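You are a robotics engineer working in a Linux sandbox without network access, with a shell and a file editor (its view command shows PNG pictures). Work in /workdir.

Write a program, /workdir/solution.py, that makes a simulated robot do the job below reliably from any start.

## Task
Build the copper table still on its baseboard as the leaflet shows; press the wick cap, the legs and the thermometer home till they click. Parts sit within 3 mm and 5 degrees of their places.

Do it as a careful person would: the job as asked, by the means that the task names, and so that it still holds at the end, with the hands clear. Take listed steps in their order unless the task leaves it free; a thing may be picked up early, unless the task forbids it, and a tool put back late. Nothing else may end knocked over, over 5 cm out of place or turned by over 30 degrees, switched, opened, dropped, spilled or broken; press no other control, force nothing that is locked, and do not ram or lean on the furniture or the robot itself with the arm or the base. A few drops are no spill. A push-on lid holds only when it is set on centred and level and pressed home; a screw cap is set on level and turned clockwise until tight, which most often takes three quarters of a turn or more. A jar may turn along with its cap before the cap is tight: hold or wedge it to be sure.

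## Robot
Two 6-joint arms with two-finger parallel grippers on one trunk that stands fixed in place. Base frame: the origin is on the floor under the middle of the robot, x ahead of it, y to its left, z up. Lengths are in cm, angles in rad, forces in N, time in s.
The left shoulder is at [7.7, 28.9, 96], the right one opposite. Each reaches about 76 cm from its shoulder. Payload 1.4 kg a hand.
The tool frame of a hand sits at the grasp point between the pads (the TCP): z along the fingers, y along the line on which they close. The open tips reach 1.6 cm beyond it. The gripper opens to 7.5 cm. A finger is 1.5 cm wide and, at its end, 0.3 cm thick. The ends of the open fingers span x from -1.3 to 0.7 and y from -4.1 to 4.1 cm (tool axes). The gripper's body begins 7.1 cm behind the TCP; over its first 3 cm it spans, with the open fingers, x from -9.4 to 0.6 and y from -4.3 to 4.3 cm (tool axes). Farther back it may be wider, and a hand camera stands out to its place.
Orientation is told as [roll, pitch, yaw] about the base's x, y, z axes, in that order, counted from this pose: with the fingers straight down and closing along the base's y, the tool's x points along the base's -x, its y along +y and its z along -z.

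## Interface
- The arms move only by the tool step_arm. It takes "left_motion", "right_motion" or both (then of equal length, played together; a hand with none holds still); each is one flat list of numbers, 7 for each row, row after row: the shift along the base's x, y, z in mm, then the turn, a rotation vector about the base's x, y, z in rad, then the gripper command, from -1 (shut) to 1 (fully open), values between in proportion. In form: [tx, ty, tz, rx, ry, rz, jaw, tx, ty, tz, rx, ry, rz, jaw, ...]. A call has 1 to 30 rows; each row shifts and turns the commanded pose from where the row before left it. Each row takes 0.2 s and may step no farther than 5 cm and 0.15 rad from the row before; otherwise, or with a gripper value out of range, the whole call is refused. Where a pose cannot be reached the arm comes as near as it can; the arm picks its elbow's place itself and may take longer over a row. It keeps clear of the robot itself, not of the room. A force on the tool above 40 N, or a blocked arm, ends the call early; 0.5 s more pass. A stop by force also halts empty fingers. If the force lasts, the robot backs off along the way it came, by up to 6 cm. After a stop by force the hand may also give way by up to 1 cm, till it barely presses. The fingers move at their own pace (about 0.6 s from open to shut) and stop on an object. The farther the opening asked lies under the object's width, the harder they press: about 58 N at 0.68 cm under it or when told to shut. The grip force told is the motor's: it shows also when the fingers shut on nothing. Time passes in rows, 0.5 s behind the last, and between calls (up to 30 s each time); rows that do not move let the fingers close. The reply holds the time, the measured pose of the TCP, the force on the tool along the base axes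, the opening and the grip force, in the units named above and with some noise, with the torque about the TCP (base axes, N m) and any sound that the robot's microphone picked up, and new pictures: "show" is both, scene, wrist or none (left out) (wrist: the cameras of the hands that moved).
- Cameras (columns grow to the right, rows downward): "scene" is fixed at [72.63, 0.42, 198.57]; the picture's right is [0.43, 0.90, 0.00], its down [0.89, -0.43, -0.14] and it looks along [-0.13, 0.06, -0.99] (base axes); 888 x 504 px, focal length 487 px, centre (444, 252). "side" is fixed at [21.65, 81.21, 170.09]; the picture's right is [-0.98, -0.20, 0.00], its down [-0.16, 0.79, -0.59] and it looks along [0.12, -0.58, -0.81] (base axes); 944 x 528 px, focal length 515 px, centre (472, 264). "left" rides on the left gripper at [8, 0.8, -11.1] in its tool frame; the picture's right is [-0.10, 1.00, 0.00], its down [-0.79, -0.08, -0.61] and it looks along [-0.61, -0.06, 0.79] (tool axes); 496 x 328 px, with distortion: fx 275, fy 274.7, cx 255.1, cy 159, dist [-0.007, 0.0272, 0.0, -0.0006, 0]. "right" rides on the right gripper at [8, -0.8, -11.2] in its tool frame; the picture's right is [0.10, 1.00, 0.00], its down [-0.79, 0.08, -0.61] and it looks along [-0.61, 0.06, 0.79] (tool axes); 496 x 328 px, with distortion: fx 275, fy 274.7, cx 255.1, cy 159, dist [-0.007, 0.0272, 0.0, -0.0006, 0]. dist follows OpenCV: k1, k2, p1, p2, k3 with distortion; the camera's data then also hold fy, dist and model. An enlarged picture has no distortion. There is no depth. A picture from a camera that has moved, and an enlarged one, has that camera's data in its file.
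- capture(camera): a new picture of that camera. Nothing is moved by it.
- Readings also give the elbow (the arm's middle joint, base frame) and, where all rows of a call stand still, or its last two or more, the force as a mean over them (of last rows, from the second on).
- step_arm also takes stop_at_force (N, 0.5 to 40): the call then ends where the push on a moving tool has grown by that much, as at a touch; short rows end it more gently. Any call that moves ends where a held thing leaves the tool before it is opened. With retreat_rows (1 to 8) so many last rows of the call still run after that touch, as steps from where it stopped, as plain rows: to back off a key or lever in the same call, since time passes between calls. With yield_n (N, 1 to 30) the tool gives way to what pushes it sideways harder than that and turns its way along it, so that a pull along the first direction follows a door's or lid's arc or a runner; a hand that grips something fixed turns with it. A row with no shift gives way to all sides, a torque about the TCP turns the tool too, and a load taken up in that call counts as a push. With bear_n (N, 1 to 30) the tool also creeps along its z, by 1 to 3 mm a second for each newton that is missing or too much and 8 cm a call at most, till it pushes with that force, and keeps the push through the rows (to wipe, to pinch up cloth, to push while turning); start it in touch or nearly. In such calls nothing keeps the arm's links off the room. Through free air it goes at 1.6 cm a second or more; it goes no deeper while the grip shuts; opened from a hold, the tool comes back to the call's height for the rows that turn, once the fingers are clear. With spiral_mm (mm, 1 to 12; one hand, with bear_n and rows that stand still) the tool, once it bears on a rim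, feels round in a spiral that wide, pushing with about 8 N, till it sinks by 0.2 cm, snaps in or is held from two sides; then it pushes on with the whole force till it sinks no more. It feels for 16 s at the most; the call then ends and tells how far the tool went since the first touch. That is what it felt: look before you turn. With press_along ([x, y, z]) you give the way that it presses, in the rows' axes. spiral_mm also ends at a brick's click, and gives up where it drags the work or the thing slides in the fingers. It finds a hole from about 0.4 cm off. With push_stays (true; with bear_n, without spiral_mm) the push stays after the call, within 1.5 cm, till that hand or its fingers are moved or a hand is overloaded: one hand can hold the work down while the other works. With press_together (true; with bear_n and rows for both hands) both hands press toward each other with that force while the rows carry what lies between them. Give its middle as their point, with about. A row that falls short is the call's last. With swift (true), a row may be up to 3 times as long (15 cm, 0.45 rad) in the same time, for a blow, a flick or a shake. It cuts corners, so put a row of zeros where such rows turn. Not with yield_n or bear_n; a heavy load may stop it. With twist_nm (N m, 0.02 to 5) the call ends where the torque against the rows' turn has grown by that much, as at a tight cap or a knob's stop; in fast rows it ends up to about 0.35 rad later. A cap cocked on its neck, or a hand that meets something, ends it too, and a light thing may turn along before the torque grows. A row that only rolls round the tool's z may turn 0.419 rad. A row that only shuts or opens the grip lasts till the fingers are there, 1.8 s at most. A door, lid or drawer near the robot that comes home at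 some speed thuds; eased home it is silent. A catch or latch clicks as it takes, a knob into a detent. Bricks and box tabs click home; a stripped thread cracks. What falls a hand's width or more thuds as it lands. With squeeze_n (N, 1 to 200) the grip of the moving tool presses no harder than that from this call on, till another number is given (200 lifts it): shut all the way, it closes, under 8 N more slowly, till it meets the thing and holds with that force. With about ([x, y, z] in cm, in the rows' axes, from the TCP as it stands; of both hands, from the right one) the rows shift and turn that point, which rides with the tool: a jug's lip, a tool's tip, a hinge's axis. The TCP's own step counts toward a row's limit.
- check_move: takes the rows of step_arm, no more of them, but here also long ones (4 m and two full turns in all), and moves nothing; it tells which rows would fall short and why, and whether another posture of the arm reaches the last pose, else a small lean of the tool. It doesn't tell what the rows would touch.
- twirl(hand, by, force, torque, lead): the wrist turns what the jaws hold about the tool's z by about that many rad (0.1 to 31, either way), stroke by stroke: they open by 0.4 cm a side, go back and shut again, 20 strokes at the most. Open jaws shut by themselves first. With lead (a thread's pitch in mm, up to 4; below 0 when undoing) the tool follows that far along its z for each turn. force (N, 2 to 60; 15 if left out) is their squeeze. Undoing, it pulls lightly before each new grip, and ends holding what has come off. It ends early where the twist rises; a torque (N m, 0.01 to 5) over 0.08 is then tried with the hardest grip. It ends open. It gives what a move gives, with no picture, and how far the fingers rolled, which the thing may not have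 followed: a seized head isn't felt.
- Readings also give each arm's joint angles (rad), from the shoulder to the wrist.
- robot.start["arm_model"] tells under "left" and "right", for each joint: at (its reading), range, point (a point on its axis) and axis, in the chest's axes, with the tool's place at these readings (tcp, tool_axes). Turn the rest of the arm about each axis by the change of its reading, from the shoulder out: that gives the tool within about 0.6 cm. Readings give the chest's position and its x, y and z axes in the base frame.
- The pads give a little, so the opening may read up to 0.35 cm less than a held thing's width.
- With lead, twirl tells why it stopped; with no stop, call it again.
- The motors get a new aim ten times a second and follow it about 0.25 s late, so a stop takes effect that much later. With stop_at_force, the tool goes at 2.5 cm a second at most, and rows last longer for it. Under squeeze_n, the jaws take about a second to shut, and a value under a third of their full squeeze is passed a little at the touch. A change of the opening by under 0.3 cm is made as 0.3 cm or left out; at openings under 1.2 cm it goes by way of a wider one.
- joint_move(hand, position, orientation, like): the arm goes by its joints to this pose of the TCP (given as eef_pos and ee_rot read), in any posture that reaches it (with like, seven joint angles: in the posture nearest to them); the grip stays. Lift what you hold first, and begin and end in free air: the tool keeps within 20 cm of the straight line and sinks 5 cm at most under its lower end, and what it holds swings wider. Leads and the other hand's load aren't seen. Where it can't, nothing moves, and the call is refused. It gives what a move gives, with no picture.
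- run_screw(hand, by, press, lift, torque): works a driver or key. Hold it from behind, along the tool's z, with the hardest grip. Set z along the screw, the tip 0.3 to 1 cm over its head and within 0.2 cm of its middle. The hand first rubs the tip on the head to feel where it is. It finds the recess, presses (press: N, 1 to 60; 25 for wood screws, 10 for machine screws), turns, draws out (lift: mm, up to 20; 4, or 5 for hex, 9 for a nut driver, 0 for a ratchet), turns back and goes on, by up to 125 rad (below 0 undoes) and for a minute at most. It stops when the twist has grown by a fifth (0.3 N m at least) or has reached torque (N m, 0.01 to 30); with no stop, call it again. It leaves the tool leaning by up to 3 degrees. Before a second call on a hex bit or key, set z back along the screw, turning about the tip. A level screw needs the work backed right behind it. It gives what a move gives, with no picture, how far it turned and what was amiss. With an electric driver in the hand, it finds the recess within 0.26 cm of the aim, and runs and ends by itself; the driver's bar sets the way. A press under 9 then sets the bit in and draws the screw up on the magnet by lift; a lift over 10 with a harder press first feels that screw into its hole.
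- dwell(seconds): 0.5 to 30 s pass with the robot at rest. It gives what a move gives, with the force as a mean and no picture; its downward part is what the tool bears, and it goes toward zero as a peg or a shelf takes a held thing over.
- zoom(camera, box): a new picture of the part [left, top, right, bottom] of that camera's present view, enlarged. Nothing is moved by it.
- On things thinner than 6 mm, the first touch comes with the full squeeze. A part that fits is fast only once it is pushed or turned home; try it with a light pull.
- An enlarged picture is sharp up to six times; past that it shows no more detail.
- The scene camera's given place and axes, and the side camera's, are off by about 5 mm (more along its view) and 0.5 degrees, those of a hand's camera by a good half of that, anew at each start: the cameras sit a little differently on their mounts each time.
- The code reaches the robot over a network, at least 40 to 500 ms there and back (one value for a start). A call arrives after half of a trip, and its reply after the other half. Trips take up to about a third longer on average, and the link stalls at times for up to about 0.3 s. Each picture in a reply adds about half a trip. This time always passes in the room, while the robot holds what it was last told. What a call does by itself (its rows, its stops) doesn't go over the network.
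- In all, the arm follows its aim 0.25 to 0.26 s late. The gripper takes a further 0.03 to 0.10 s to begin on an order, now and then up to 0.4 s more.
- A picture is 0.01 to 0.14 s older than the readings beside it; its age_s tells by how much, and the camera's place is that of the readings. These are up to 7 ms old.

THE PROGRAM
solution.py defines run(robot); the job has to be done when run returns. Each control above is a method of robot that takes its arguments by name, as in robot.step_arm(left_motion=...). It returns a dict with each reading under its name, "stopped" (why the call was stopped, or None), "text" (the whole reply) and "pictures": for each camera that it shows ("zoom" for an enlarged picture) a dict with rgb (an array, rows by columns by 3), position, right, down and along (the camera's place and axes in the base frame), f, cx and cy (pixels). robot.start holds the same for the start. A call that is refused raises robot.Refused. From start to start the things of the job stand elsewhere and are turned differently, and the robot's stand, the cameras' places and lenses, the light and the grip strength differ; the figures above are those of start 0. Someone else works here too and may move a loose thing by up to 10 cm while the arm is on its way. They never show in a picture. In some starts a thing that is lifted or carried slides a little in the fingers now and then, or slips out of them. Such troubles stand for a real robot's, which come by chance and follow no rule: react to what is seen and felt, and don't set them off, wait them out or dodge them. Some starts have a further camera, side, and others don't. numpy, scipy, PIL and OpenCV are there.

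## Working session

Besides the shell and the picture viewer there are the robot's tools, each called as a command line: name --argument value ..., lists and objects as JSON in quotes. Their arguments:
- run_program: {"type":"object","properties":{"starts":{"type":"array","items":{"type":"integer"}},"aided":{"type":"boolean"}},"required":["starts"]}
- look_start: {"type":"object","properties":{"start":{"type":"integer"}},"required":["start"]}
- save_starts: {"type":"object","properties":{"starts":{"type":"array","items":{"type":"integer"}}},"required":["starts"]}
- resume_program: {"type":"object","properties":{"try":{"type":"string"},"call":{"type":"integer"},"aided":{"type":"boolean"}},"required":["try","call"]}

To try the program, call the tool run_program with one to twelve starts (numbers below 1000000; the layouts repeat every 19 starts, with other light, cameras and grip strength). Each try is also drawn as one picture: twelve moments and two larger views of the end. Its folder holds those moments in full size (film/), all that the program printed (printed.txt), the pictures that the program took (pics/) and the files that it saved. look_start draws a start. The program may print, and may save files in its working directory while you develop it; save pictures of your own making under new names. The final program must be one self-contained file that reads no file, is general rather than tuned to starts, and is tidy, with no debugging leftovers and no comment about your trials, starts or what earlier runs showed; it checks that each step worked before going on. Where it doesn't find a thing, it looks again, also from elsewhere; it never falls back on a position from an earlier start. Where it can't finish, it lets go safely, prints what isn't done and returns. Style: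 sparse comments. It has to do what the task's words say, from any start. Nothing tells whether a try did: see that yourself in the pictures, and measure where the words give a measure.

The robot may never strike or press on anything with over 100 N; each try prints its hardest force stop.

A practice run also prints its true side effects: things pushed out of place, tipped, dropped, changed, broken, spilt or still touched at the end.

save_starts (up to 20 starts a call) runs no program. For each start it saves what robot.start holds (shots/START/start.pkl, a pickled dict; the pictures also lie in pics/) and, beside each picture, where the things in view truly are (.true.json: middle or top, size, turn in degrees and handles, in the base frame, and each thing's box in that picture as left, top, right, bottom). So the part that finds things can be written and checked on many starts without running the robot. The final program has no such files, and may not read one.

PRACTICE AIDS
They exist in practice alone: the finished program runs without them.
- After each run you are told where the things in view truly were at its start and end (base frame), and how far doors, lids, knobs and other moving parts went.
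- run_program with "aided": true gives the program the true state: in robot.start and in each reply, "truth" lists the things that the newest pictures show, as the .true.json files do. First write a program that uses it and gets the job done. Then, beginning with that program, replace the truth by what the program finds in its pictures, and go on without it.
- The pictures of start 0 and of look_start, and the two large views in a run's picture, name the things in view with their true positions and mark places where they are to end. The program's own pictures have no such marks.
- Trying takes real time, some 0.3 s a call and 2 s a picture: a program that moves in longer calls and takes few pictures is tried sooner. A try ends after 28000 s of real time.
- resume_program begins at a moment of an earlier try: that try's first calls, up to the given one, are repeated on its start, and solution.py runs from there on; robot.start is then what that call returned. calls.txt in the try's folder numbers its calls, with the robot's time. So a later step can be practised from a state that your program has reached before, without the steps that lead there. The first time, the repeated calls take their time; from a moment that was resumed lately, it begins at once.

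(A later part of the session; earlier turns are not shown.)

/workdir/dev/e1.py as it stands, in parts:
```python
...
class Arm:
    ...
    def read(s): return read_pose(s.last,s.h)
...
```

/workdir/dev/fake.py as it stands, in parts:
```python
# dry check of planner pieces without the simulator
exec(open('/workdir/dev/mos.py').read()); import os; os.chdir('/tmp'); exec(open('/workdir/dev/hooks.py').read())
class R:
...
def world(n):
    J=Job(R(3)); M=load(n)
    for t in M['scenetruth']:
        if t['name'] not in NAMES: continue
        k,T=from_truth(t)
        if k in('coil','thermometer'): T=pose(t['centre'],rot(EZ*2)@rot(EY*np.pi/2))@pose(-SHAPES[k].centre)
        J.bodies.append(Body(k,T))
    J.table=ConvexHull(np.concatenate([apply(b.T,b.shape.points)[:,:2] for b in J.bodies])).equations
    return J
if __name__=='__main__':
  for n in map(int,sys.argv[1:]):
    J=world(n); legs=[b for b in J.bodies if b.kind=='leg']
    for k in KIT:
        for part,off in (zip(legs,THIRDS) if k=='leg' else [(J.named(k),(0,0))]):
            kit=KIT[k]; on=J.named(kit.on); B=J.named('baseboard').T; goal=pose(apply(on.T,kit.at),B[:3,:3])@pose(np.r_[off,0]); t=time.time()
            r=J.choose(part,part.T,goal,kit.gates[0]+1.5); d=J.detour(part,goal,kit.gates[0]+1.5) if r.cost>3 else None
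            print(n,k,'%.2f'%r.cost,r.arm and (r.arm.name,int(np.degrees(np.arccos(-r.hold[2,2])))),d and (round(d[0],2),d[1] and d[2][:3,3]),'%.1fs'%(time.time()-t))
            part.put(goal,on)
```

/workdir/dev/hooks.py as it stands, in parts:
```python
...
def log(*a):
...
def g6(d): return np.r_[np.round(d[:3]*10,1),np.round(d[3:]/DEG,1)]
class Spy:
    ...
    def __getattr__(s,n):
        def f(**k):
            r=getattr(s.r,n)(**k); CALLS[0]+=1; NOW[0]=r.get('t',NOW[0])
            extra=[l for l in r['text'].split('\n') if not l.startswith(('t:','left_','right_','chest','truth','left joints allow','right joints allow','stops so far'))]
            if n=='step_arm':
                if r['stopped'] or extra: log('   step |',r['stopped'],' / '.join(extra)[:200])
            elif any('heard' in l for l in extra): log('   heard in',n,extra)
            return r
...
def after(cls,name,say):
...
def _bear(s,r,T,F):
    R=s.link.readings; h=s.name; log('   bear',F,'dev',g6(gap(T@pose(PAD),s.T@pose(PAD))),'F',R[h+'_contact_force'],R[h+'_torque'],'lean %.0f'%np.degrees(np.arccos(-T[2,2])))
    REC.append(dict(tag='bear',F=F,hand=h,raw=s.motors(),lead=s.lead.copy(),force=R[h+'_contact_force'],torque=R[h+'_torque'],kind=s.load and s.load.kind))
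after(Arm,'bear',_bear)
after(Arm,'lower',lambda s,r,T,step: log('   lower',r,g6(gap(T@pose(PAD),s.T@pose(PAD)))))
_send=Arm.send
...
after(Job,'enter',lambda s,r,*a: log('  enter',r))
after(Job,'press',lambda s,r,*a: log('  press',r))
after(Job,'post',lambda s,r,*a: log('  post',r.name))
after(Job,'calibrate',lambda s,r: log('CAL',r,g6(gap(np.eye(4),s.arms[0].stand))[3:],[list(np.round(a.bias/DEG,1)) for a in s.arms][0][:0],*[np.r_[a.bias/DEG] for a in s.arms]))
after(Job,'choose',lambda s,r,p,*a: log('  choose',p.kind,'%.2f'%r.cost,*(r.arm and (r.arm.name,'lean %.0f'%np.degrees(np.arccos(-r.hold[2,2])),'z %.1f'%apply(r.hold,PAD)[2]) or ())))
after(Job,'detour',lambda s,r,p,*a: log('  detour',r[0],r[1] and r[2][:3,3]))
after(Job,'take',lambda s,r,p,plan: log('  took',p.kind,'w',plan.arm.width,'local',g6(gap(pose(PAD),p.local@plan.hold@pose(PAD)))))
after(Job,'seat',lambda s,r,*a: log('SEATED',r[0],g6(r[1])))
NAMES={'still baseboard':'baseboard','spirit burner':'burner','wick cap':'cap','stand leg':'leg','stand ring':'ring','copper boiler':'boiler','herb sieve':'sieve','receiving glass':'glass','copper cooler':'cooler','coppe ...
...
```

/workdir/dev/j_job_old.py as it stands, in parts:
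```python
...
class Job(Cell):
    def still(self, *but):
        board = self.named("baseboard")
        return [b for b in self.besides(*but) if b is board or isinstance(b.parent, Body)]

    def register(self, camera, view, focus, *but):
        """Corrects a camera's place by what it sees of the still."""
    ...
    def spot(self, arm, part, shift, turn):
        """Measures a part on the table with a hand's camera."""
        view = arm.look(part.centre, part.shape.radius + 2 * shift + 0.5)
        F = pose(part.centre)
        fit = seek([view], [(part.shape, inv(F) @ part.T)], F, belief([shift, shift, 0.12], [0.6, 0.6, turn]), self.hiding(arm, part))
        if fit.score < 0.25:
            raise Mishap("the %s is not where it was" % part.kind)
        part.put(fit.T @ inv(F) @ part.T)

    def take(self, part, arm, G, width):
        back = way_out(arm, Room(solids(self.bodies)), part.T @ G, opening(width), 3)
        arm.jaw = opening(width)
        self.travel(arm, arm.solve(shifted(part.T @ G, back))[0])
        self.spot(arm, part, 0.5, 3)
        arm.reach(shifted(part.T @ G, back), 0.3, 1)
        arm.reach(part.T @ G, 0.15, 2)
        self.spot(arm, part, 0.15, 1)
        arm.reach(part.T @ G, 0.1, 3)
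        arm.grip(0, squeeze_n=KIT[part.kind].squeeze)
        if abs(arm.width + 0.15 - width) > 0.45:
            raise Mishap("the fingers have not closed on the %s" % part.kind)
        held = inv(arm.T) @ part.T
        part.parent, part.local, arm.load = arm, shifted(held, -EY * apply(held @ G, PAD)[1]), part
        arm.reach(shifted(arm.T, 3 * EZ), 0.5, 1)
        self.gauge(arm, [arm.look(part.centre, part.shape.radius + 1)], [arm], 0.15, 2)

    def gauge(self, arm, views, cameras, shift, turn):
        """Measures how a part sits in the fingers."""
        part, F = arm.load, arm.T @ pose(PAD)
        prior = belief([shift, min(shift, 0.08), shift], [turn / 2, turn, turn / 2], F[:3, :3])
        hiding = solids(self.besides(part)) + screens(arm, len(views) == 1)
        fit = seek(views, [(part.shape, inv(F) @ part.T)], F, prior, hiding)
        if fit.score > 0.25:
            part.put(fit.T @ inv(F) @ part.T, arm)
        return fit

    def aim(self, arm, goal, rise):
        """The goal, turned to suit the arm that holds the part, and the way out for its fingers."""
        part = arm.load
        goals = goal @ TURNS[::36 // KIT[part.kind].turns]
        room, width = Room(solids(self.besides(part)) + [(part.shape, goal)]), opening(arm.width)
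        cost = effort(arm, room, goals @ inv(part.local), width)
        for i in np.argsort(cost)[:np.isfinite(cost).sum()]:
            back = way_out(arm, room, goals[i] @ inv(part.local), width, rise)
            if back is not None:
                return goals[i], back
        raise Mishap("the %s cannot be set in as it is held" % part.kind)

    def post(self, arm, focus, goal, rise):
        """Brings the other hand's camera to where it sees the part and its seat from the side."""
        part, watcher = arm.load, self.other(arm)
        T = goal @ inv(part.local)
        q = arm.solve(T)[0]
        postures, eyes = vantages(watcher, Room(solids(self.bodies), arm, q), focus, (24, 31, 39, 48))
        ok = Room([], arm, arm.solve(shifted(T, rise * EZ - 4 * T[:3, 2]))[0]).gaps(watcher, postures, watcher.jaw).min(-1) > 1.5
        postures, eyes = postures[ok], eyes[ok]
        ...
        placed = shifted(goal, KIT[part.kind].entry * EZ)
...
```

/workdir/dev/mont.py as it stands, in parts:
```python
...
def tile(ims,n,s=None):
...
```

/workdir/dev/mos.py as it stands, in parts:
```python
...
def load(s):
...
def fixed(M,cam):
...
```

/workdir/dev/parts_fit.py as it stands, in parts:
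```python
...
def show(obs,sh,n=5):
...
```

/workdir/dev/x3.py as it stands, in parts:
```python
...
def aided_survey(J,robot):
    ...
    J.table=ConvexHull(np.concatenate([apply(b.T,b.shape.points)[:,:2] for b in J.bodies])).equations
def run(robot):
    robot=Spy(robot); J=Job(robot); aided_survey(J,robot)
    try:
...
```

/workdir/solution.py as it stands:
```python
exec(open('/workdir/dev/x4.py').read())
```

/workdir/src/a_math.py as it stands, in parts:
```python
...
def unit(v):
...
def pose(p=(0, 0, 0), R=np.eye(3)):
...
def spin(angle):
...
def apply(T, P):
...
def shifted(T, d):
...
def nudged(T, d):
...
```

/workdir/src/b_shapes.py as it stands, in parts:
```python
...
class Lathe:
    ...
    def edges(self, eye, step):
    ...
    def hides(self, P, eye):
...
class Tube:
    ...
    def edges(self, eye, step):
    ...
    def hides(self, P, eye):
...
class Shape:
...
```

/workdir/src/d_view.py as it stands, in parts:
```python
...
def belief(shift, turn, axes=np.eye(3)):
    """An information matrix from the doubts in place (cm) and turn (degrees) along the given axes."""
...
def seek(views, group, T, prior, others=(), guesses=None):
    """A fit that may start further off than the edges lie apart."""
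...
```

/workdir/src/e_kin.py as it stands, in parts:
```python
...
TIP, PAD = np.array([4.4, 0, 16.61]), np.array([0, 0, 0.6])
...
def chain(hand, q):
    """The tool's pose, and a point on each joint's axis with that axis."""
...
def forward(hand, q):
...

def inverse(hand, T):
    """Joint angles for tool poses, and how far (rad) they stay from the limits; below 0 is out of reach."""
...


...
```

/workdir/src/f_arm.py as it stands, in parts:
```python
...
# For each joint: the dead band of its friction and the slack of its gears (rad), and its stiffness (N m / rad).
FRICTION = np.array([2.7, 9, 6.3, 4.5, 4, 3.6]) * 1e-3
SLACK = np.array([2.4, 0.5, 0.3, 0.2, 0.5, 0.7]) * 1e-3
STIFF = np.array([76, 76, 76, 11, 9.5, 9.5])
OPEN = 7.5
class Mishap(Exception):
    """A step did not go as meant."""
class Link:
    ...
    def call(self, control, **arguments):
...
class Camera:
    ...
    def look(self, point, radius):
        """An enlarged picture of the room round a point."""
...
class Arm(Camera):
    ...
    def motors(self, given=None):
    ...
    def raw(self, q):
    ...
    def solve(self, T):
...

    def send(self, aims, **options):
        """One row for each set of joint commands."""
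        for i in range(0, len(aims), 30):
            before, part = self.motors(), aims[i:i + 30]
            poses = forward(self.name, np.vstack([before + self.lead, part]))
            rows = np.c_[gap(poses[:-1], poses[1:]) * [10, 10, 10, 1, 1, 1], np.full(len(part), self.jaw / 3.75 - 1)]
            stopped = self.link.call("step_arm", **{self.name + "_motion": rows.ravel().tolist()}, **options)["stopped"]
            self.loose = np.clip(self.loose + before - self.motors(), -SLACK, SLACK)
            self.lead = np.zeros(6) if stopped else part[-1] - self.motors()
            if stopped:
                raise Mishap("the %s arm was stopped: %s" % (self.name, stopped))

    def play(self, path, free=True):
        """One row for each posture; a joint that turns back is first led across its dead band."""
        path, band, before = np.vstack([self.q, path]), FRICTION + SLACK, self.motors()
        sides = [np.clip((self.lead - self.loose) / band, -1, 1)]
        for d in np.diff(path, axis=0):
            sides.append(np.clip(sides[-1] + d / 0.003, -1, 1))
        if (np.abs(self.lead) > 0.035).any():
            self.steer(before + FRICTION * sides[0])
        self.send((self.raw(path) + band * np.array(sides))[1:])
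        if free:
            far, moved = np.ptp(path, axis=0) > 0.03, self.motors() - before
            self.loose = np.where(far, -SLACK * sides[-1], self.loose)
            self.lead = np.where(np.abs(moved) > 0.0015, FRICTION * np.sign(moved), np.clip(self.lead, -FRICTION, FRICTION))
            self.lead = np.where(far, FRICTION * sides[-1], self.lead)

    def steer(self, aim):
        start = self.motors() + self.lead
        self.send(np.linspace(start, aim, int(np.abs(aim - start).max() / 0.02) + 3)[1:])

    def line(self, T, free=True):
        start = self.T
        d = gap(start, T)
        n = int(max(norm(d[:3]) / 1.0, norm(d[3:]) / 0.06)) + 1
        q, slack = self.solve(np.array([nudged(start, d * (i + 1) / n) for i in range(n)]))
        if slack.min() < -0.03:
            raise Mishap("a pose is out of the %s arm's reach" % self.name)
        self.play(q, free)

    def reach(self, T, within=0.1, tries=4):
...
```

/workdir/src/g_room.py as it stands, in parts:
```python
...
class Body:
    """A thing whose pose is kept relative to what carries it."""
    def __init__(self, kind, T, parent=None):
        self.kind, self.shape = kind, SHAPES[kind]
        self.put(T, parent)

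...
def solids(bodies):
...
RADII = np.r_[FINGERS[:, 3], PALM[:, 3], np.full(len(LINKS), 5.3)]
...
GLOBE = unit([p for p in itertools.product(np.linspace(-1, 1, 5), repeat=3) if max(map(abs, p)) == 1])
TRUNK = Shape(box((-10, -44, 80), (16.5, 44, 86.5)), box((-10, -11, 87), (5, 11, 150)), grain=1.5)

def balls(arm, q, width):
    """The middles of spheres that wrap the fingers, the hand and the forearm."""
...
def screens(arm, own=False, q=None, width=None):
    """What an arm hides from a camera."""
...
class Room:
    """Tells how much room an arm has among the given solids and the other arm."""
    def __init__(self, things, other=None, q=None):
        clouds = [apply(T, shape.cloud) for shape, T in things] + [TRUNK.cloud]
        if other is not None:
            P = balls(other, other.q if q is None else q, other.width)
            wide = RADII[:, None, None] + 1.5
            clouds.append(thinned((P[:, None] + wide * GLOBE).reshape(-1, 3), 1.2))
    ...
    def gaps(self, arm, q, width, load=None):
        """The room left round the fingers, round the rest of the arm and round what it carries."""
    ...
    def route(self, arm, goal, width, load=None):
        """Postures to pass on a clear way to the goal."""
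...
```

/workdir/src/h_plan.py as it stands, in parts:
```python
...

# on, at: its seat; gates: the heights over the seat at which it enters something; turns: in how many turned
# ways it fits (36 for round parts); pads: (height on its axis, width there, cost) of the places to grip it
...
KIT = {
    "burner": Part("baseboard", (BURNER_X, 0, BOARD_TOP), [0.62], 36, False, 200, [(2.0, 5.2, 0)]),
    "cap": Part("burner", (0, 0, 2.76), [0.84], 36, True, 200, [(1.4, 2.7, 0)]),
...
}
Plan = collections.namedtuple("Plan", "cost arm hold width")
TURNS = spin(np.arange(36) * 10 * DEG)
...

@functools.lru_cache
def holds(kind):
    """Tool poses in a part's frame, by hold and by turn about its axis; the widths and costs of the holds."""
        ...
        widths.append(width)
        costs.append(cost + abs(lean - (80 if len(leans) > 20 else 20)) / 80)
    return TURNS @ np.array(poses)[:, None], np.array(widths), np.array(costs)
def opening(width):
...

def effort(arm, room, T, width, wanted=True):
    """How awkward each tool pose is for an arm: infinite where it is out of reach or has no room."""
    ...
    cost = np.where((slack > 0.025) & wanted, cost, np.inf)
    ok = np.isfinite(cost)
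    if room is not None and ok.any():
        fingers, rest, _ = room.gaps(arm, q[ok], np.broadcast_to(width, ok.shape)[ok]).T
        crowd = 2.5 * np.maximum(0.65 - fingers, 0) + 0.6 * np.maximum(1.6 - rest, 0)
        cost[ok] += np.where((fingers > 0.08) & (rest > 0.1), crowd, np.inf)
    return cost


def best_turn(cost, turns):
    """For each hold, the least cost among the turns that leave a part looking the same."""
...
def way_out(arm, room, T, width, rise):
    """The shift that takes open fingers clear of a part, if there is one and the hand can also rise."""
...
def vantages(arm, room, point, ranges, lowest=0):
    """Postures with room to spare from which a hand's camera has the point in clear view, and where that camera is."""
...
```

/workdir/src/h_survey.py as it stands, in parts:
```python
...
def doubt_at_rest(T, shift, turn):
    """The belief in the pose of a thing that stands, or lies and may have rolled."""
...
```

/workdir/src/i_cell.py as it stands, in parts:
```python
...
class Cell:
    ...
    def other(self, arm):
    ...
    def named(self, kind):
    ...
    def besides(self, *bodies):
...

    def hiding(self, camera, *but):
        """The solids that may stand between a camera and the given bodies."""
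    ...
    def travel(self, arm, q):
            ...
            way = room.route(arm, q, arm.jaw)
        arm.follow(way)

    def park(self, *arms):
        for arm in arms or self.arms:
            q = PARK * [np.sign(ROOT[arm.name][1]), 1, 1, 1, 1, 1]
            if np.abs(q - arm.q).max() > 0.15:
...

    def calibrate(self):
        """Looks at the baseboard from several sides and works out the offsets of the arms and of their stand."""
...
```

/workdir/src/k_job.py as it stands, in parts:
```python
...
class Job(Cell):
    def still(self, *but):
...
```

```bash
cd /workdir; cp -r src /tmp/src_before_fix; python3 - <<'E'
import re
p='src/f_arm.py'; s=open(p).read()
s=s.replace('FRICTION = np.array([2.7, 9, 6.3, 4.5, 4, 3.6]) * 1e-3','FRICTION = np.array([2.2, 11, 4.2, 2.8, 2.8, 2.8]) * 1e-3')
a=s.index('    def send(self'); 
s=s[:a]+'''    def send(self, aims, **options):
        """One row for each set of joint commands; tells whether the robot took them all as given."""
        taken = True
        for i in range(0, len(aims), 30):
            before, part = self.motors(), aims[i:i + 30]
            poses = forward(self.name, np.vstack([before + self.lead, part]))
            rows = np.c_[gap(poses[:-1], poses[1:]) * [10, 10, 10, 1, 1, 1], np.full(len(part), self.jaw / 3.75 - 1)]
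            reply = self.link.call("step_arm", **{self.name + "_motion": rows.ravel().tolist()}, **options)
            self.loose = np.clip(self.loose + before - self.motors(), -SLACK, SLACK)
            self.lead = np.zeros(6) if reply["stopped"] else part[-1] - self.motors()
            if reply["stopped"]:
                raise Mishap("the %s arm was stopped: %s" % (self.name, reply["stopped"]))
            taken &= "out of reach" not in reply["text"]
        return taken

    def steer(self, aim, pace=0.02):
        start = self.motors() + self.lead
        return self.send(np.linspace(start, aim, int(np.abs(aim - start).max() / pace) + 3)[1:])

    def settle(self, before):
        """After a move in free air, a joint that has turned is led by just its dead band."""
        moved = self.motors() - before
        self.lead = np.where(np.abs(moved) > 0.0035, FRICTION * np.sign(moved), np.clip(self.lead, -FRICTION, FRICTION))

    def play(self, path, free=True):
        """One row for each posture; a joint that turns back is first led across its dead band."""
        path, band, before = np.vstack([self.q, path]), FRICTION + SLACK, self.motors()
        sides = [np.clip((self.lead - self.loose) / band, -1, 1)]
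        for d in np.diff(path, axis=0):
            sides.append(np.clip(sides[-1] + d / 0.003, -1, 1))
        if (np.abs(self.lead) > 0.035).any():
            self.steer(before + FRICTION * sides[0])
        self.send((self.raw(path) + band * np.array(sides))[1:])
        if free:
            self.settle(before)
            far = np.ptp(path, axis=0) > 0.03
            self.loose, self.lead = np.where(far, -SLACK * sides[-1], self.loose), np.where(far, FRICTION * sides[-1], self.lead)

    def line(self, T, free=True):
        start = self.T
        d = gap(start, T)
        n = int(max(norm(d[:3]) / 1.0, norm(d[3:]) / 0.06)) + 1
        q, slack = self.solve(np.array([nudged(start, d * (i + 1) / n) for i in range(n)]))
        if slack.min() < -0.03:
            raise Mishap("a pose is out of the %s arm's reach" % self.name)
        self.play(q, free)

    def trim(self, T, point=PAD):
        """A fine move for a point of the tool; a joint that would bring more doubt than gain stays still."""
        weights, before = 1 / np.r_[0.03, 0.03, 0.1, np.full(3, 0.45 * DEG)], self.motors()
        J, miss = (rates(self.name, self.q, point) * weights).T, gap(self.T @ pose(point), T @ pose(point)) * weights
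        used = np.array(list(itertools.product((0, 1), repeat=6)))
        d = np.linalg.pinv(J * used[:, None]) @ miss * used
        aims = np.where(used, self.loose + d + (FRICTION + SLACK) * np.sign(d), 0.6 * self.lead)
        doubt = used * norm(J, axis=0) * (0.0003 + 0.15 * np.abs(aims - d - self.lead))
        self.steer(before + aims[np.argmin(((d @ J.T - miss) ** 2 + doubt ** 2).sum(1))], 0.003)
        self.settle(before)

    def reach(self, T, within=0.1, tries=4):
        """Goes straight to a pose, then takes out what the soft joints leave."""
        for _ in range(tries):
            d = gap(self.T, T)
            off = norm(d * [1, 1, 0.7, 8, 8, 8])
            if off > within:
                self.line(T) if off > 0.6 else self.trim(T)

    def lower(self, depth, step):
        """Goes straight down in short steps; tells whether nothing held the hand up."""
        start = self.T
        for down in np.linspace(0, depth, int(abs(depth) / step) + 2)[1:]:
            self.line(shifted(start, -down * EZ), False)
            if self.T[2, 3] - start[2, 3] + down > 0.6:
                return False
        return True

    def pressing(self, q, force):
        """The commands that push straight down: each joint is led on by as much as its share of the force bends it."""
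        bend = rates(self.name, q, PAD)[..., 2] * -force / 100 / STIFF
        return self.raw(q) + bend + np.clip(bend, -FRICTION, FRICTION)

    def bear(self, T, force):
        return self.steer(self.pressing(self.solve(T)[0], force))

    def relax(self):
        """Takes off whatever push the hand's readings show."""
        for _ in range(5):
            force, torque = (np.array(self.link.readings[self.name + key]) for key in ("_contact_force", "_torque"))
            if norm(force) < 7:
                break
            self.lead = -rates(self.name, self.q, np.zeros(3)) @ np.r_[force / 100, torque] / STIFF
            self.steer(self.motors() + 0.25 * self.lead)
        self.lead = np.zeros(6)

    def follow(self, postures):
        """Goes through the postures, easing into and out of each."""
        path, u = [self.q], np.linspace(0, 1, 40)
        for q in postures:
            T = forward(self.name, path[-1] + np.outer(u, q - path[-1]))
            d = gap(T[:-1], T[1:])
            rows = np.r_[0, np.cumsum(np.maximum(norm(d[:, :3], axis=1) / 4.0, norm(d[:, 3:], axis=1) / 0.12))]
            pace = np.r_[0.4, np.ones(int(rows[-1])), 0.45, 0.15]
            path += list(path[-1] + np.outer(np.interp(np.cumsum(pace) / pace.sum() * rows[-1], rows, u), q - path[-1]))
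        self.play(path[1:])

    def grip(self, width, **options):
        self.jaw = float(np.clip(width, 0, OPEN))
        self.send(np.tile(self.motors() + self.lead, (4, 1)), **options)
        if self.load is None:
            self.lead = np.clip(self.lead, -FRICTION, FRICTION)
'''
open(p,'w').write(s)
p='src/e_kin.py'; s=open(p).read()
s=s.replace('''def inverse(hand, T):''','''def rates(hand, q, point):
    """The shift of a point of the tool, and the tool's turn, for each joint's turn."""
    T, joints, axes = chain(hand, q)
    return np.concatenate([np.cross(axes, (T[..., :3, :3] @ point + T[..., :3, 3])[..., None, :] - joints), axes], -1)


def inverse(hand, T):''')
open(p,'w').write(s)
E
cat /tmp/sv_scene.log
```

```text
20 59s leaf 0.59 base 0.66 (5s) bloc 0.58 (16s) ring 0.47 boil 0.60 head 0.60 cool 0.66 (5s) coil 0.50 (13s) siev 0.67 burn 0.61 ther 0.49 (5s) cap 0.71 glas 0.39
21 55s leaf 0.84 base 0.74 bloc 0.63 (12s) ring 0.58 boil 0.67 head 0.67 (4s) cool 0.63 coil 0.71 (14s) siev 0.68 burn 0.68 **ther 0.58 (6s) cap 0.77 glas 0.47 (5s)
```

```bash
cd /workdir; python3 - <<'E'
p='src/h_plan.py'; s=open(p).read()
a=s.index('# on, at:'); b=s.index('Plan = coll')
s=s[:a]+'''# on, at: its seat; gates: the heights over the seat at which it enters something; play: how far aside it may be then;
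# turns: in how many turned ways it fits (36 for round parts); click: the push (N) to allow for;
# pads: (height on its axis, width there, cost) of the places to grip it
Part = collections.namedtuple("Part", "on at gates play turns click squeeze pads")
KIT = {
    "burner": Part("baseboard", (BURNER_X, 0, BOARD_TOP), [0.62], 0.11, 36, 0, 200, [(2.0, 5.2, 0)]),
    "cap": Part("burner", (0, 0, 2.76), [0.84], 0.06, 36, 12, 200, [(1.4, 2.7, 0)]),
    "leg": Part("baseboard", (BURNER_X, 0, BOARD_TOP), [1.41], 0.06, 36, 20, 200, [(5, 1, 0), (6.5, 1, 0.1), (8, 1, 0.3)]),
    "ring": Part("baseboard", (BURNER_X, 0, BOARD_TOP + 9), [1.0], 0.13, 3, 0, 200, [(0.45, 2.3, 0)]),
    "boiler": Part("ring", (0, 0, -2.2), [2.55], 0.1, 36, 0, 200, [(8.15, 5, 0)]),
    "sieve": Part("boiler", (0, 0, 5.38), [3.42], 0.12, 36, 0, 200, [(5.1, 1.27, 0)]),
    "glass": Part("baseboard", (GLASS_X, 0, BOARD_TOP), [0.52], 0.11, 36, 0, 25, [(3.4, 3.8, 0)]),
    "cooler": Part("baseboard", (PEDESTAL_X, 0, 8.03), [0.84], 0.06, 1, 0, 200, [(5, 5.74, 0), (6.6, 5.74, 0.1)]),
    "coil": Part("cooler", (0, 0, 0.3), [7.5, 5, 1.6], 0.1, 36, 0, 200, [(9, 1.88, 0), (4.8, 5.3, 2), (0.9, 0.56, 3)]),
    "head": Part("boiler", (0, 0, 7.7), [3.3, 1.1], 0.07, 1, 0, 200, [(8.7, 2.16, 0)]),
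    "thermometer": Part("head", (0, 0, 5.62), [3.67], 0.08, 36, 16, 200, [(5, 3.6, 0)]),
}
'''+s[b:]
s=s.replace("(80 if len(leans) > 20 else 20)","(80 if len(leans) > 20 else 12)")
s=s.replace('''def effort(arm, room, T, width, wanted=True):''','''def effort(arm, room, T, width, wanted=True, push=0):''')
s=s.replace('''    ok = np.isfinite(cost)
    if room is not None''','''    ok = np.isfinite(cost)
    if push and ok.any():
        aims = arm.pressing(q[ok], push)
        free = (aims > LOW + [0, 0, CRANK + 0.1, 0, 0, 0]).all(1) & (aims < HIGH).all(1) & (trunk_gap(arm, aims) > 0.3)
        cost[ok] += np.where(free, 2 * np.abs(aims - q[ok]).max(1), np.inf)
        ok = np.isfinite(cost)
    if room is not None''')
open(p,'w').write(s)

p='src/g_room.py'; s=open(p).read()
s=s.replace('TRUNK = Shape(box((-10, -44, 80), (16.5, 44, 86.5)), box((-10, -11, 87), (5, 11, 150)), grain=1.5)',
 'TRUNK = cKDTree(Shape(box((-10, -45, 79), (17.3, 45, 87.3)), box((-10, -12, 87), (6, 12, 150)), grain=1.5).cloud)')
s=s.replace('[TRUNK.cloud]','[TRUNK.data]')
s=s.replace('''@functools.lru_cache
def gripper(width):''','''def trunk_gap(arm, q):
    return (TRUNK.query(balls(arm, q, 4)[..., 80:, :], distance_upper_bound=9)[0] - RADII[80:]).min(-1)


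@functools.lru_cache
def gripper(width):''')
s=s.replace("wide = RADII[:, None, None] + 1.5","wide = RADII[:, None, None] + 2.5")
s=s.replace('''        self.kind, self.shape = kind, SHAPES[kind]
''','''        self.kind, self.shape, self.clarity = kind, SHAPES[kind], 0
''')
open(p,'w').write(s)

p='src/i_cell.py'; s=open(p).read()
s=s.replace('''        arm.follow(way)

    def park''','''        arm.follow(way)
        if np.abs(q - arm.q).max() > 0.03:
            arm.follow([q])

    def park''')
open(p,'w').write(s)
E
cat > src/k_job.py <<'E'

# ---------------------------------------------------------------- the job

class Job(Cell):
    def __init__(self, robot):
        super().__init__(robot)
        self.sockets = {}

    def goal(self, part):
        kit, board = KIT[part.kind], self.named("baseboard")
        return pose(apply(self.named(kit.on).T, kit.at), board.T[:3, :3]) @ pose([*self.sockets.get(part, (0, 0)), 0])

    def demands(self, part, T):
        """How far a part has to rise to come free of a place, and how hard it is pressed there."""
        kit = KIT[part.kind]
        seated = norm((T - self.goal(part))[:2, 3]) < 1.5
        return (kit.gates[0] + 1.5, kit.click) if seated else (3, 0)

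    def options(self, part, T, room, wanted=(True, True), push=0):
        G, widths, _ = holds(part.kind)
        return np.array([effort(arm, room, T @ G, opening(widths)[:, None], w, push) for arm, w in zip(self.arms, wanted)])

    def room(self, part, T):
        return Room(solids(self.besides(part)) + [(part.shape, T)])

    def choose(self, part, start, goal):
        """The cost, arm, hold and width that take a part from one pose to another."""
        (G, widths, costs), turns, (rise, push) = holds(part.kind), KIT[part.kind].turns, self.demands(part, goal)
        here, there = self.room(part, start), self.room(part, goal)
        pick = self.options(part, start, here, np.isfinite(best_turn(self.options(part, goal, None), turns)))
        put = self.options(part, goal, there, np.isfinite(best_turn(pick, turns)), push)
        for _ in range(60):
            total = pick + best_turn(put, turns) + costs[:, None]
            a, h, t = np.unravel_index(np.argmin(total), total.shape)
            if np.isinf(total[a, h, t]):
                break
            same = np.arange(t, t + 36, 36 // turns) % 36
            u, arm, width = same[np.argmin(put[a, h, same])], self.arms[a], opening(widths[h])
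            if way_out(arm, here, start @ G[h, t], width, self.demands(part, start)[0]) is None:
                pick[a, h, t] = np.inf
            elif way_out(arm, there, goal @ G[h, u], width, rise) is None:
                put[a, h, u] = np.inf
            else:
                return Plan(total[a, h, t], arm, G[h, t], widths[h])
        return Plan(np.inf, None, None, None)

    def free_places(self, part):
        """Poses in which a part can be set down: lying as it does now, between the other things."""
        others = np.concatenate([apply(b.T, b.shape.points) for b in self.besides(part)])[:, :2]
        flat = shifted(part.T, -part.centre * [1, 1, 0])
        radius = norm(apply(flat, part.shape.points)[:, :2], axis=1).max()
        spots = np.reshape(np.mgrid[20:75:3.0, -55:56:3.0], (2, -1)).T
        spots = spots[(spots @ self.table[:, :2].T + self.table[:, 2]).max(1) < -radius]
        clear = cKDTree(others).query(spots)[0] - radius
        spots, clear = spots[clear > 1.5], clear[clear > 1.5]
        yaws = [0] if KIT[part.kind].turns == 36 and flat[2, 2] > 0.95 else np.arange(12) * 30 * DEG
        places = np.array([pose([*p, 0]) @ spin(yaw) @ flat for p in spots for yaw in yaws]).reshape(-1, 4, 4)
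        return places, np.repeat(0.25 * np.maximum(5 - clear, 0), len(yaws))

    def detour(self, part, goal):
        """The best way to the goal with a new grip on the table between: its cost, the first plan and that place."""
        (G, _, costs), turns = holds(part.kind), KIT[part.kind].turns
        places, rough = self.free_places(part)
        ends = self.options(part, part.T, self.room(part, part.T)), self.options(part, goal, self.room(part, goal), push=KIT[part.kind].click)
        upright = (np.abs((part.T @ G)[..., 2, 1]) < 0.1) & ((part.T @ G)[..., 2, 2] < -0.5)
        for end in ends:
            known = np.where(upright, best_turn(end, turns) + costs[:, None], np.inf)
            least = np.full(len(places), np.inf)
            for arm, cost in zip(self.arms, known):
                ok = np.isfinite(cost)
                for hold, c in list(zip(G[ok], cost[ok]))[::ok.sum() // 150 + 1]:
                    least = np.minimum(least, c + effort(arm, None, places @ hold, 0))
            rough = rough + least
        best = (np.inf, None, None)
        for _ in range(12):
            if not np.isfinite(rough).any() or rough.min() + 0.5 > best[0]:
                break
            T = places[np.argmin(rough)]
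            rough = rough + 1.5 * (norm(places[:, :3, 3] - T[:3, 3], axis=1) < 7) * (places[:, :3, 2] @ T[:3, 2] > 0.8)
            first = self.choose(part, part.T, T)
            if first.arm:
                best = min(best, (first.cost + self.choose(part, T, goal).cost, first, T), key=lambda way: way[0])
        return best

    def spot(self, arm, part, shift, turn):
        """Measures a part that stands or lies with a hand's camera."""
        view = arm.look(part.centre, part.shape.radius + 2 * shift + 0.5)
        F = pose(part.centre)
        fit = seek([view], [(part.shape, inv(F) @ part.T)], F, doubt_at_rest(part.T, shift, turn), self.hiding(arm, part))
        if fit.score < 0.25:
            raise Mishap("the %s is not where it was" % part.kind)
        part.put(fit.T @ inv(F) @ part.T)

    def take(self, part, plan):
        (arm, G, width), rise = plan[1:], self.demands(part, part.T)[0]
        back = way_out(arm, Room(solids(self.bodies)), part.T @ G, opening(width), rise)
        arm.jaw = opening(width)
        self.travel(arm, arm.solve(shifted(part.T @ G, back))[0])
        self.spot(arm, part, 0.5, 3)
        arm.reach(shifted(part.T @ G, back), 0.3, 1)
        arm.reach(part.T @ G, 0.2, 2)
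        self.spot(arm, part, 0.15, 1)
        arm.reach(part.T @ G, 0.12, 3)
        arm.grip(0, squeeze_n=KIT[part.kind].squeeze)
        if abs(arm.width + 0.15 - width) > 0.45:
            raise Mishap("the fingers have not closed on the %s" % part.kind)
        held = inv(arm.T) @ part.T
        part.parent, part.local, arm.load = arm, shifted(held, -EY * apply(held @ G, PAD)[1]), part
        arm.reach(shifted(arm.T, rise * EZ), 0.6, 2)
        self.gauge(arm, [arm.look(part.centre, part.shape.radius + 1)], 0.2, 3)

    def gauge(self, arm, views, shift, turn):
        """Measures how a part sits in the fingers."""
        part, F = arm.load, arm.T @ pose(PAD)
        prior = belief([shift, min(shift, 0.1), shift], [min(turn / 2, 2), turn, min(turn / 2, 2)], F[:3, :3])
        guesses = [F @ pose(R=rot(a * turn * DEG * EY)) for a in np.arange(-4, 5) / 2] if turn > 5 else None
        hiding = solids(self.besides(part)) + screens(arm, len(views) == 1)
        fit = seek(views, [(part.shape, inv(F) @ part.T)], F, prior, hiding, guesses)
        if fit.score < 0.2:
            raise Mishap("the %s is not seen in the fingers" % part.kind)
        part.put(fit.T @ inv(F) @ part.T, arm)

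    def measure(self, arm, watcher, goal, wide=False):
        """The shift and turn that would take the part in the hand to the goal."""
        part = arm.load
        focus, radius = part.centre - EZ, part.shape.radius + (4 if wide else 2)
        own, across = (self.register(camera, focus, radius) for camera in (arm, watcher))
        if not across.tied:
            raise Mishap("the still is not where it was")
        self.gauge(arm, [own, across] if own.tied else [own], *((0.3, 3) if wide else (0.15, 1.5)))
        if not own.tied:
            views = [across] + [self.register(camera, focus, radius + 2) for camera in self.fixed if camera is not watcher]
            F = pose(part.centre)
            fit = seek([v for v in views if v.tied], [(part.shape, inv(F) @ part.T)], F, belief(0.25, 0.7), self.hiding(watcher, part))
            arm.drift = fit.T @ inv(F) @ arm.drift
        return gap(part.T, goal)

    def aim(self, arm, goal):
        """The goal, turned to suit the arm that holds the part, and the way out for its fingers."""
        part = arm.load
        goals, (rise, push) = goal @ TURNS[::36 // KIT[part.kind].turns], self.demands(part, goal)
        room, width = self.room(part, goal), opening(arm.width)
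        cost = effort(arm, room, goals @ inv(part.local), width, push=push)
        for i in np.argsort(cost)[:np.isfinite(cost).sum()]:
            back = way_out(arm, room, goals[i] @ inv(part.local), width, rise)
            if back is not None:
                return goals[i], back
        raise Mishap("the %s cannot be set in as it is held" % part.kind)

    def carry(self, arm, goal):
        """Brings the part in the hand over a place, allowing for any slide on the way."""
        part = arm.load
        for _ in range(3):
            (turned, back), held = self.aim(arm, goal), part.local
            self.travel(arm, arm.solve(shifted(turned, self.demands(part, goal)[0] * EZ) @ inv(held))[0])
            self.gauge(arm, [arm.look(part.centre, part.shape.radius + 2)], 0.4, 8)
            if norm(gap(held, part.local) * [1, 1, 1, 8, 8, 8]) < 0.6:
                break
        return turned, back

    def post(self, arm, goal):
        """Brings the other hand's camera to where it sees the part and its seat from the side."""
        part, watcher, (rise, push) = arm.load, self.other(arm), self.demands(arm.load, goal)
        T, placed = goal @ inv(part.local), shifted(goal, KIT[part.kind].gates[0] * EZ)
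        q, focus = arm.solve(T)[0], placed[:3, 3] + 0.5 * EZ
        postures, eyes = vantages(watcher, Room(solids(self.bodies), arm, q), focus, (24, 31, 39, 48))
        for busy in arm.solve(shifted(T, rise * EZ - 4 * T[:3, 2]))[0], arm.pressing(q, push):
            ok = Room([], arm, busy).gaps(watcher, postures, watcher.jaw).min(-1) > 1
            postures, eyes = postures[ok], eyes[ok]
        sight, own = unit(focus - eyes), unit(focus - (T @ arm.mount)[:3, 3])
        score = norm(np.cross(sight, own), axis=1) * np.minimum(norm(sight[:, :2], axis=1) + 0.2, 1) - 0.004 * norm(focus - eyes, axis=1)
        hiding = solids(self.besides(part)) + screens(arm, False, arm.solve(placed @ inv(part.local))[0])
        best = np.argsort(-score)[:30]
        for i in best:
            P = part.shape.edges(placed, eyes[i], 0.4)[0]
            seen = ~np.any([shape.hides(To, P, eyes[i]) for shape, To in hiding], 0)
            score[i] *= np.average(seen, weights=1 / (3 + norm(P - focus, axis=1)))
        room = Room(solids(self.bodies), arm)
        for i in best[np.argsort(-score[best])][:4]:
            try:
                way = room.route(watcher, postures[i], watcher.jaw)
            except Mishap:
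                continue
            watcher.follow(way)
            return watcher
        return self.fixed[-1]

    def enter(self, arm, watcher, goal):
        """Lines the part up as it glides down to each opening, and lowers it; tells whether it went into the last."""
        part, kit = arm.load, KIT[arm.load.kind]
        for gate in kit.gates:
            high = (part.T - goal)[2, 3] - gate
            if high > 1.3 and not arm.lower(high - 1, 0.7):
                return False
            for i, hover in enumerate((0.6, 0.4, 0.3, 0.25, 0.25, 0.25)):
                arm.trim(shifted(goal, (gate + hover) * EZ) @ inv(part.local), part.local[:3, 3])
                d = self.measure(arm, watcher, goal)
                if norm(d[:2]) < kit.play * (0.7 + 0.15 * i) and norm(d[3:5 + (kit.turns < 36)]) < 1.2 * DEG:
                    break
        arm.lower((part.T - goal)[2, 3], 0.4)
        for _ in range(2):
            if -self.measure(arm, watcher, goal)[2] < kit.gates[-1] - 0.25:
                return True
            arm.bear(arm.T, 3)
        return False

    def press(self, arm, watcher, goal):
        """Bears on the part, and harder until it clicks if it is one that does."""
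        part, clicks = arm.load, self.link.clicks
        for force in range(4, 33, 4) if KIT[part.kind].click else (3,):
            T = shifted(arm.T, EZ * (goal - part.T)[2, 3] / 2) if force < 5 else shifted(T, EZ * (arm.T - T)[2, 3] / 2)
            if not arm.bear(T, force) or self.link.clicks > clicks:
                break
        arm.bear(arm.T, 0)
        arm.relax()
        return self.measure(arm, watcher, goal)

    def release(self, arm, back, parent=None):
        part, width = arm.load, opening(arm.width)
        arm.line(arm.T)
        part.put(part.T, parent)
        arm.load = None
        arm.grip(width)
        arm.reach(shifted(arm.T, back), 0.6, 1)

    def set_down(self, arm, place):
        part = arm.load
        place, back = self.carry(arm, place)
        arm.reach(shifted(place, 0.8 * EZ) @ inv(part.local), 0.15, 2)
        arm.lower(1.3, 0.35)
        self.release(arm, back)
        part.put(shifted(place, (part.T - place)[:3, 3] * [1, 1, 0]))
        self.spot(arm, part, 0.4, 4)

    def fetch(self, part):
        """Takes a part in a hold that suits its seat, by way of another place on the table if need be."""
        for _ in range(3):
            plan = self.choose(part, part.T, self.goal(part))
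            cost, first, place = self.detour(part, self.goal(part)) if plan.cost > 3.5 else (np.inf, None, None)
            if cost + 0.5 > plan.cost or not first:
                break
            self.take(part, first)
            self.set_down(first.arm, place)
            self.park()
        if not plan.arm:
            raise Mishap("neither hand can bring the %s to its place" % part.kind)
        self.take(part, plan)

    def seat(self, arm):
        part, kit, clicks = arm.load, KIT[arm.load.kind], self.link.clicks
        goal, back = self.carry(arm, self.goal(part))
        watcher = self.post(arm, goal)
        for _ in range(5):
            self.measure(arm, watcher, goal, True)
            arm.reach(shifted(goal, (kit.gates[0] + 1) * EZ) @ inv(part.local), 0.2, 2)
            if self.enter(arm, watcher, goal):
                high = -self.press(arm, watcher, goal)[2]
                if self.link.clicks > clicks or high < (0.06 if kit.click else 0.28):
                    break
            arm.line(shifted(arm.T, (kit.gates[0] + 1.3 - (part.T - goal)[2, 3]) * EZ))
        else:
            raise Mishap("the %s does not go in" % part.kind)
        self.release(arm, back, self.named(kit.on))
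        views = [self.register(camera, part.centre, part.shape.radius + 2, part) for camera in (arm, watcher)]
        F = pose(part.centre)
        fit = seek([v for v in views if v.tied], [(part.shape, inv(F) @ part.T)], F, belief(0.3, 3), solids(self.besides(part)) + screens(arm, True))
        part.put(fit.T @ inv(F) @ part.T, part.parent)
        self.park(self.other(arm), arm)
        return gap(goal, part.T)
E
cat /tmp/sv_scene.log
```

```text
20 59s leaf 0.59 base 0.66 (5s) bloc 0.58 (16s) ring 0.47 boil 0.60 head 0.60 cool 0.66 (5s) coil 0.50 (13s) siev 0.67 burn 0.61 ther 0.49 (5s) cap 0.71 glas 0.39
21 55s leaf 0.84 base 0.74 bloc 0.63 (12s) ring 0.58 boil 0.67 head 0.67 (4s) cool 0.63 coil 0.71 (14s) siev 0.68 burn 0.68 **ther 0.58 (6s) cap 0.77 glas 0.47 (5s)
22 59s leaf 0.84 base 0.72 bloc 0.68 (11s) ring 0.62 boil 0.61 head 0.66 (4s) cool 0.68 (5s) coil 0.57 (18s) siev 0.76 burn 0.71 ther 0.38 (6s) cap 0.72 glas 0.44 (5s)
24 56s leaf 0.85 base 0.67 bloc 0.63 (14s) ring 0.63 boil 0.60 head 0.68 **cool 0.63 coil 0.58 (15s) siev 0.65 burn 0.71 ther 0.42 (6s) cap 0.79 glas 0.46
```

```bash
cd /workdir; python3 - <<'E'
p='src/i_cell.py'; s=open(p).read()
s=s.replace('''    def hiding(self''','''    def still(self, *but):
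        board = self.named("baseboard")
        return [body for body in self.besides(*but) if body is board or isinstance(body.parent, Body)]

    def hiding(self''')
s=s.replace('''    def calibrate(self):''','''    def register(self, camera, focus, radius, *but, doubt=0.2):
        """A picture of the room round a point, with the camera's place corrected by what it sees of the still."""
        view, F, still = camera.look(focus, radius), pose(focus), self.still(*but)
        group = sorted([(b.shape, inv(F) @ b.T) for b in still], key=lambda g: norm(apply(g[1], g[0].centre)))
        fit = seek([view], group, F, belief(doubt, 0.3), self.hiding(camera, *still))
        view.tied = fit.score > 0.25 and fit.count > 60
        if view.tied:
            camera.drift, view.T = F @ inv(fit.T) @ camera.drift, F @ inv(fit.T) @ view.T
        return view

    def calibrate(self):''')
open(p,'w').write(s)
p='dev/hooks.py'; s=open(p).read()
s=s.replace("after(Arm,'lower',lambda s,r,T,step: log('   lower',r,g6(gap(T@pose(PAD),s.T@pose(PAD)))))","after(Arm,'lower',lambda s,r,depth,step: log('   lower',r,depth,'F',s.link.readings[s.name+'_contact_force']))\nafter(Arm,'trim',lambda s,r,T,point=PAD: log('   trim',g6(gap(T@pose(point),s.T@pose(point)))))")
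s=s.replace("after(Job,'press',lambda s,r,*a: log('  press',r))","after(Job,'press',lambda s,r,*a: log('  pressed'))")
s=s.replace("log('SEATED',r[0],g6(r[1]))","log('SEATED',g6(r))")
s=s.replace("after(Job,'post'","after(Job,'carry',lambda s,r,arm,g: log('  carried',arm.load.kind,'w',arm.width,'lean %.0f'%np.degrees(np.arccos(-arm.T[2,2]))))\nafter(Job,'post'")
s=s.replace("np.arccos(-r.hold[2,2])","np.arccos(np.clip(-r.hold[2,2],-1,1))").replace("np.arccos(-T[2,2])","np.arccos(np.clip(-T[2,2],-1,1))")
s=s.replace("if r['stopped'] or extra: log('   step |',r['stopped'],' / '.join(extra)[:200])","if r['stopped'] or extra: log('   step |',(r['stopped'] or ' / '.join(extra))[:200])")
open(p,'w').write(s)
p='dev/x3.py'; s=open(p).read()
a=s.index('def run(robot)')
s=s[:a]+'''def resync(J,robot):
    for t in robot.capture(camera='scene')['truth']:
        k=NAMES.get(t['name']); b=J.named(k)
        if b is None or k in('leg','rest','block','leaflet') or b.parent is not None: continue
        c=np.array(t['centre']); 
        if not hasattr(b,'c0'): b.c0,b.y0=c,t['yaw']
        if norm(c-b.c0)>.5:
            log('MOVED',k,c-b.c0,t['yaw']-b.y0); b.put(pose(c)@spin((t['yaw']-b.y0)*DEG)@pose(-b.c0)@b.T); b.c0,b.y0=c,t['yaw']
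def run(robot):
    robot=Spy(robot); J=Job(robot); aided_survey(J,robot); resync(J,robot)
    try:
        J.calibrate(); legs=[b for b in J.bodies if b.kind=='leg']; J.sockets=dict(zip(legs,THIRDS))
        for c in J.fixed:
            for d in (1,.3): J.register(c,J.named('baseboard').centre,19,doubt=d)
        for k in KIT:
            for part in (legs if k=='leg' else [J.named(k)]):
                log('STEP',k); resync(J,robot); J.fetch(part); J.seat(part.parent)
    except Exception: log(traceback.format_exc())
    pickle.dump(REC,open('rec.pkl','wb'))
'''
open(p,'w').write(s)
p='dev/fake.py'; s=open(p).read()
a=s.index("if __name__")
s=s[:a].replace('''    for t in M['scenetruth']:''','''    if os.path.exists(f'/workdir/dev/sv_scene{n}.pkl'):
        J.bodies=[Body(k,T) for k,T in pickle.load(open(f'/workdir/dev/sv_scene{n}.pkl','rb'))]; M['scenetruth']=[]
    for t in M['scenetruth']:''')+'''if __name__=='__main__':
  for n in map(int,sys.argv[1:]):
    J=world(n); legs=[b for b in J.bodies if b.kind=='leg']; J.sockets=dict(zip(legs,THIRDS)); out=[]; t=time.time()
    for k in KIT:
        for part in (legs if k=='leg' else [J.named(k)]):
            goal=J.goal(part); r=J.choose(part,part.T,goal); d=J.detour(part,goal) if r.cost>3.5 else None
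            out.append('%s %.1f%s%s'%(k[:3],r.cost,r.arm and '/%s%d'%(r.arm.name[0],np.degrees(np.arccos(np.clip(-r.hold[2,2],-1,1)))) or '',d and '(via %.1f)'%d[0] or ''))
            part.put(goal,J.named(KIT[k].on))
    print(n,*out,'%.0fs'%(time.time()-t),flush=True)
'''
open(p,'w').write(s)
E
echo "exec(open('/workdir/dev/x3.py').read())" > solution.py; python3 dev/fake.py 20 22; cat /tmp/sv_scene.log | tail -n +5
```

```text
20 bur 0.3/l15 cap 1.8/l0 leg 2.0/l64 leg 2.3/r64 leg 1.2/r48 rin 0.5/l23 boi 0.2/l23 sie 0.2/l23 gla 0.6/r31 coo 0.7/r39 coi 1.3/l84 hea 1.0/l55 the inf(via inf) 2s
22 bur 0.3/l15 cap 3.6/l39(via 5.1) leg 1.8/r55 leg 1.3/r48 leg 0.7/r31 rin 0.2/l8 boi 0.2/l23 sie 0.3/l23 gla 0.3/r23 coo 1.0/r40 coi 1.0/r84 hea 0.9/l55 the inf(via inf) 4s
```

```bash
cd /workdir; cat > dev/t.py <<'E'
__name__='x'; exec(open('/workdir/dev/fake.py').read())
for n in (20,22):
    J=world(n); legs=[b for b in J.bodies if b.kind=='leg']; J.sockets=dict(zip(legs,THIRDS))
    for k in list(KIT)[:-1]:
        for part in (legs if k=='leg' else [J.named(k)]): part.put(J.goal(part),J.named(KIT[k].on))
    p=J.named('thermometer'); g=J.goal(p); leans=np.arange(-180,180,12); print(p.T[:3,2],p.T[:3,3],g[:3,3])
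    for name,o in (('pick',J.options(p,p.T,J.room(p,p.T))),('put free',J.options(p,g,None)),('put room',J.options(p,g,J.room(p,g))),('put push',J.options(p,g,J.room(p,g),push=16)),('put push10',J.options(p,g,J.room(p,g),push=10))):
        print(name,[{int(l):round(float(c),1) for l,c in zip(leans,a.min(1)) if np.isfinite(c)} for a in o])
E
python3 dev/t.py
```

```text
[-0.93 -0.36  0.03] [ 76.82 -20.25  75.72] [55.06 18.32 95.53]
pick [{}, {}]
put free [{-84: 1.4, -72: 0.6, -60: 0.7, -48: 0.4, -36: 0.5, -24: 1.3, 36: 0.0, 48: 0.0, 60: 0.0, 72: 0.0, 84: 0.0, 96: 0.0}, {72: 0.1, 84: 0.0, 96: 0.0, 108: 0.0, 120: 0.6}]
put room [{-84: 1.4, -72: 0.6, -60: 0.7, -48: 0.5, -36: 0.5, -24: 1.3, 36: 0.1, 48: 0.1, 60: 0.1, 72: 0.1, 84: 0.0, 96: 0.0}, {72: 0.1, 84: 0.0, 96: 0.3, 108: 0.6}]
put push [{-84: 2.0, -72: 1.2, -60: 1.3, -48: 1.0, -36: 0.9, 36: 0.3, 48: 0.5, 60: 0.6, 72: 0.7, 84: 0.7, 96: 0.7}, {72: 0.8, 84: 0.7, 96: 0.8, 108: 1.1}]
put push10 [{-84: 1.8, -72: 0.9, -60: 1.0, -48: 0.8, -36: 0.8, -24: 1.5, 36: 0.2, 48: 0.3, 60: 0.4, 72: 0.5, 84: 0.4, 96: 0.4}, {72: 0.5, 84: 0.4, 96: 0.6, 108: 0.9}]
[ 0.66 -0.75 -0.01] [62.37  0.47 75.83] [52.03 13.82 95.94]
pick [{}, {}]
put free [{-84: 1.3, -72: 0.5, -60: 0.5, -48: 0.4, -36: 0.4, -24: 0.8, 24: 0.7, 36: 0.0, 48: 0.0, 60: 0.0, 72: 0.0, 84: 0.0, 96: 0.0}, {60: 0.1, 72: 0.0, 84: 0.0, 96: 0.0, 108: 0.0}]
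put room [{-84: 1.3, -72: 0.5, -60: 0.5, -48: 0.4, -36: 0.4, -24: 0.8, 24: 0.7, 36: 0.0, 48: 0.0, 60: 0.1, 72: 0.1, 84: 0.0, 96: 0.0}, {60: 0.1, 72: 0.0, 84: 0.0, 96: 0.2, 108: 0.3}]
put push [{-84: 1.9, -72: 1.1, -60: 1.0, -48: 0.9, -36: 0.8, -24: 1.2, 24: 0.9, 36: 0.3, 48: 0.4, 60: 0.6, 72: 0.7, 84: 0.7, 96: 0.7}, {60: 0.6, 72: 0.7, 84: 0.7, 96: 0.8, 108: 0.8}]
put push10 [{-84: 1.7, -72: 0.9, -60: 0.8, -48: 0.7, -36: 0.6, -24: 1.0, 24: 0.8, 36: 0.2, 48: 0.3, 60: 0.4, 72: 0.5, 84: 0.4, 96: 0.4}, {60: 0.4, 72: 0.4, 84: 0.4, 96: 0.6, 108: 0.6}]
```

```bash
cd /workdir; python3 - <<'E'
import cv2,numpy as np,glob
ims=[]
for n in (20,21,22,24):
    im=cv2.imread(f'pics/sv_scene{n}.jpg'); k=min(900/im.shape[1],600/im.shape[0]); im=cv2.resize(im,None,fx=k,fy=k,interpolation=cv2.INTER_AREA)
    o=np.zeros((600,900,3),np.uint8); o[:im.shape[0],:im.shape[1]]=im; ims.append(o)
cv2.imwrite('pics/m.jpg',np.vstack([np.hstack(ims[:2]),np.hstack(ims[2:])]))
E
cat /tmp/sv_scene.log | tail -n +5
```

```text
25 55s leaf 0.93 base 0.78 (4s) bloc 0.67 (12s) ring 0.56 boil 0.74 head 0.62 cooler:NONE coil 0.68 (16s) siev 0.79 burn 0.68 ther 0.57 (6s) cap 0.78 glas 0.48
```

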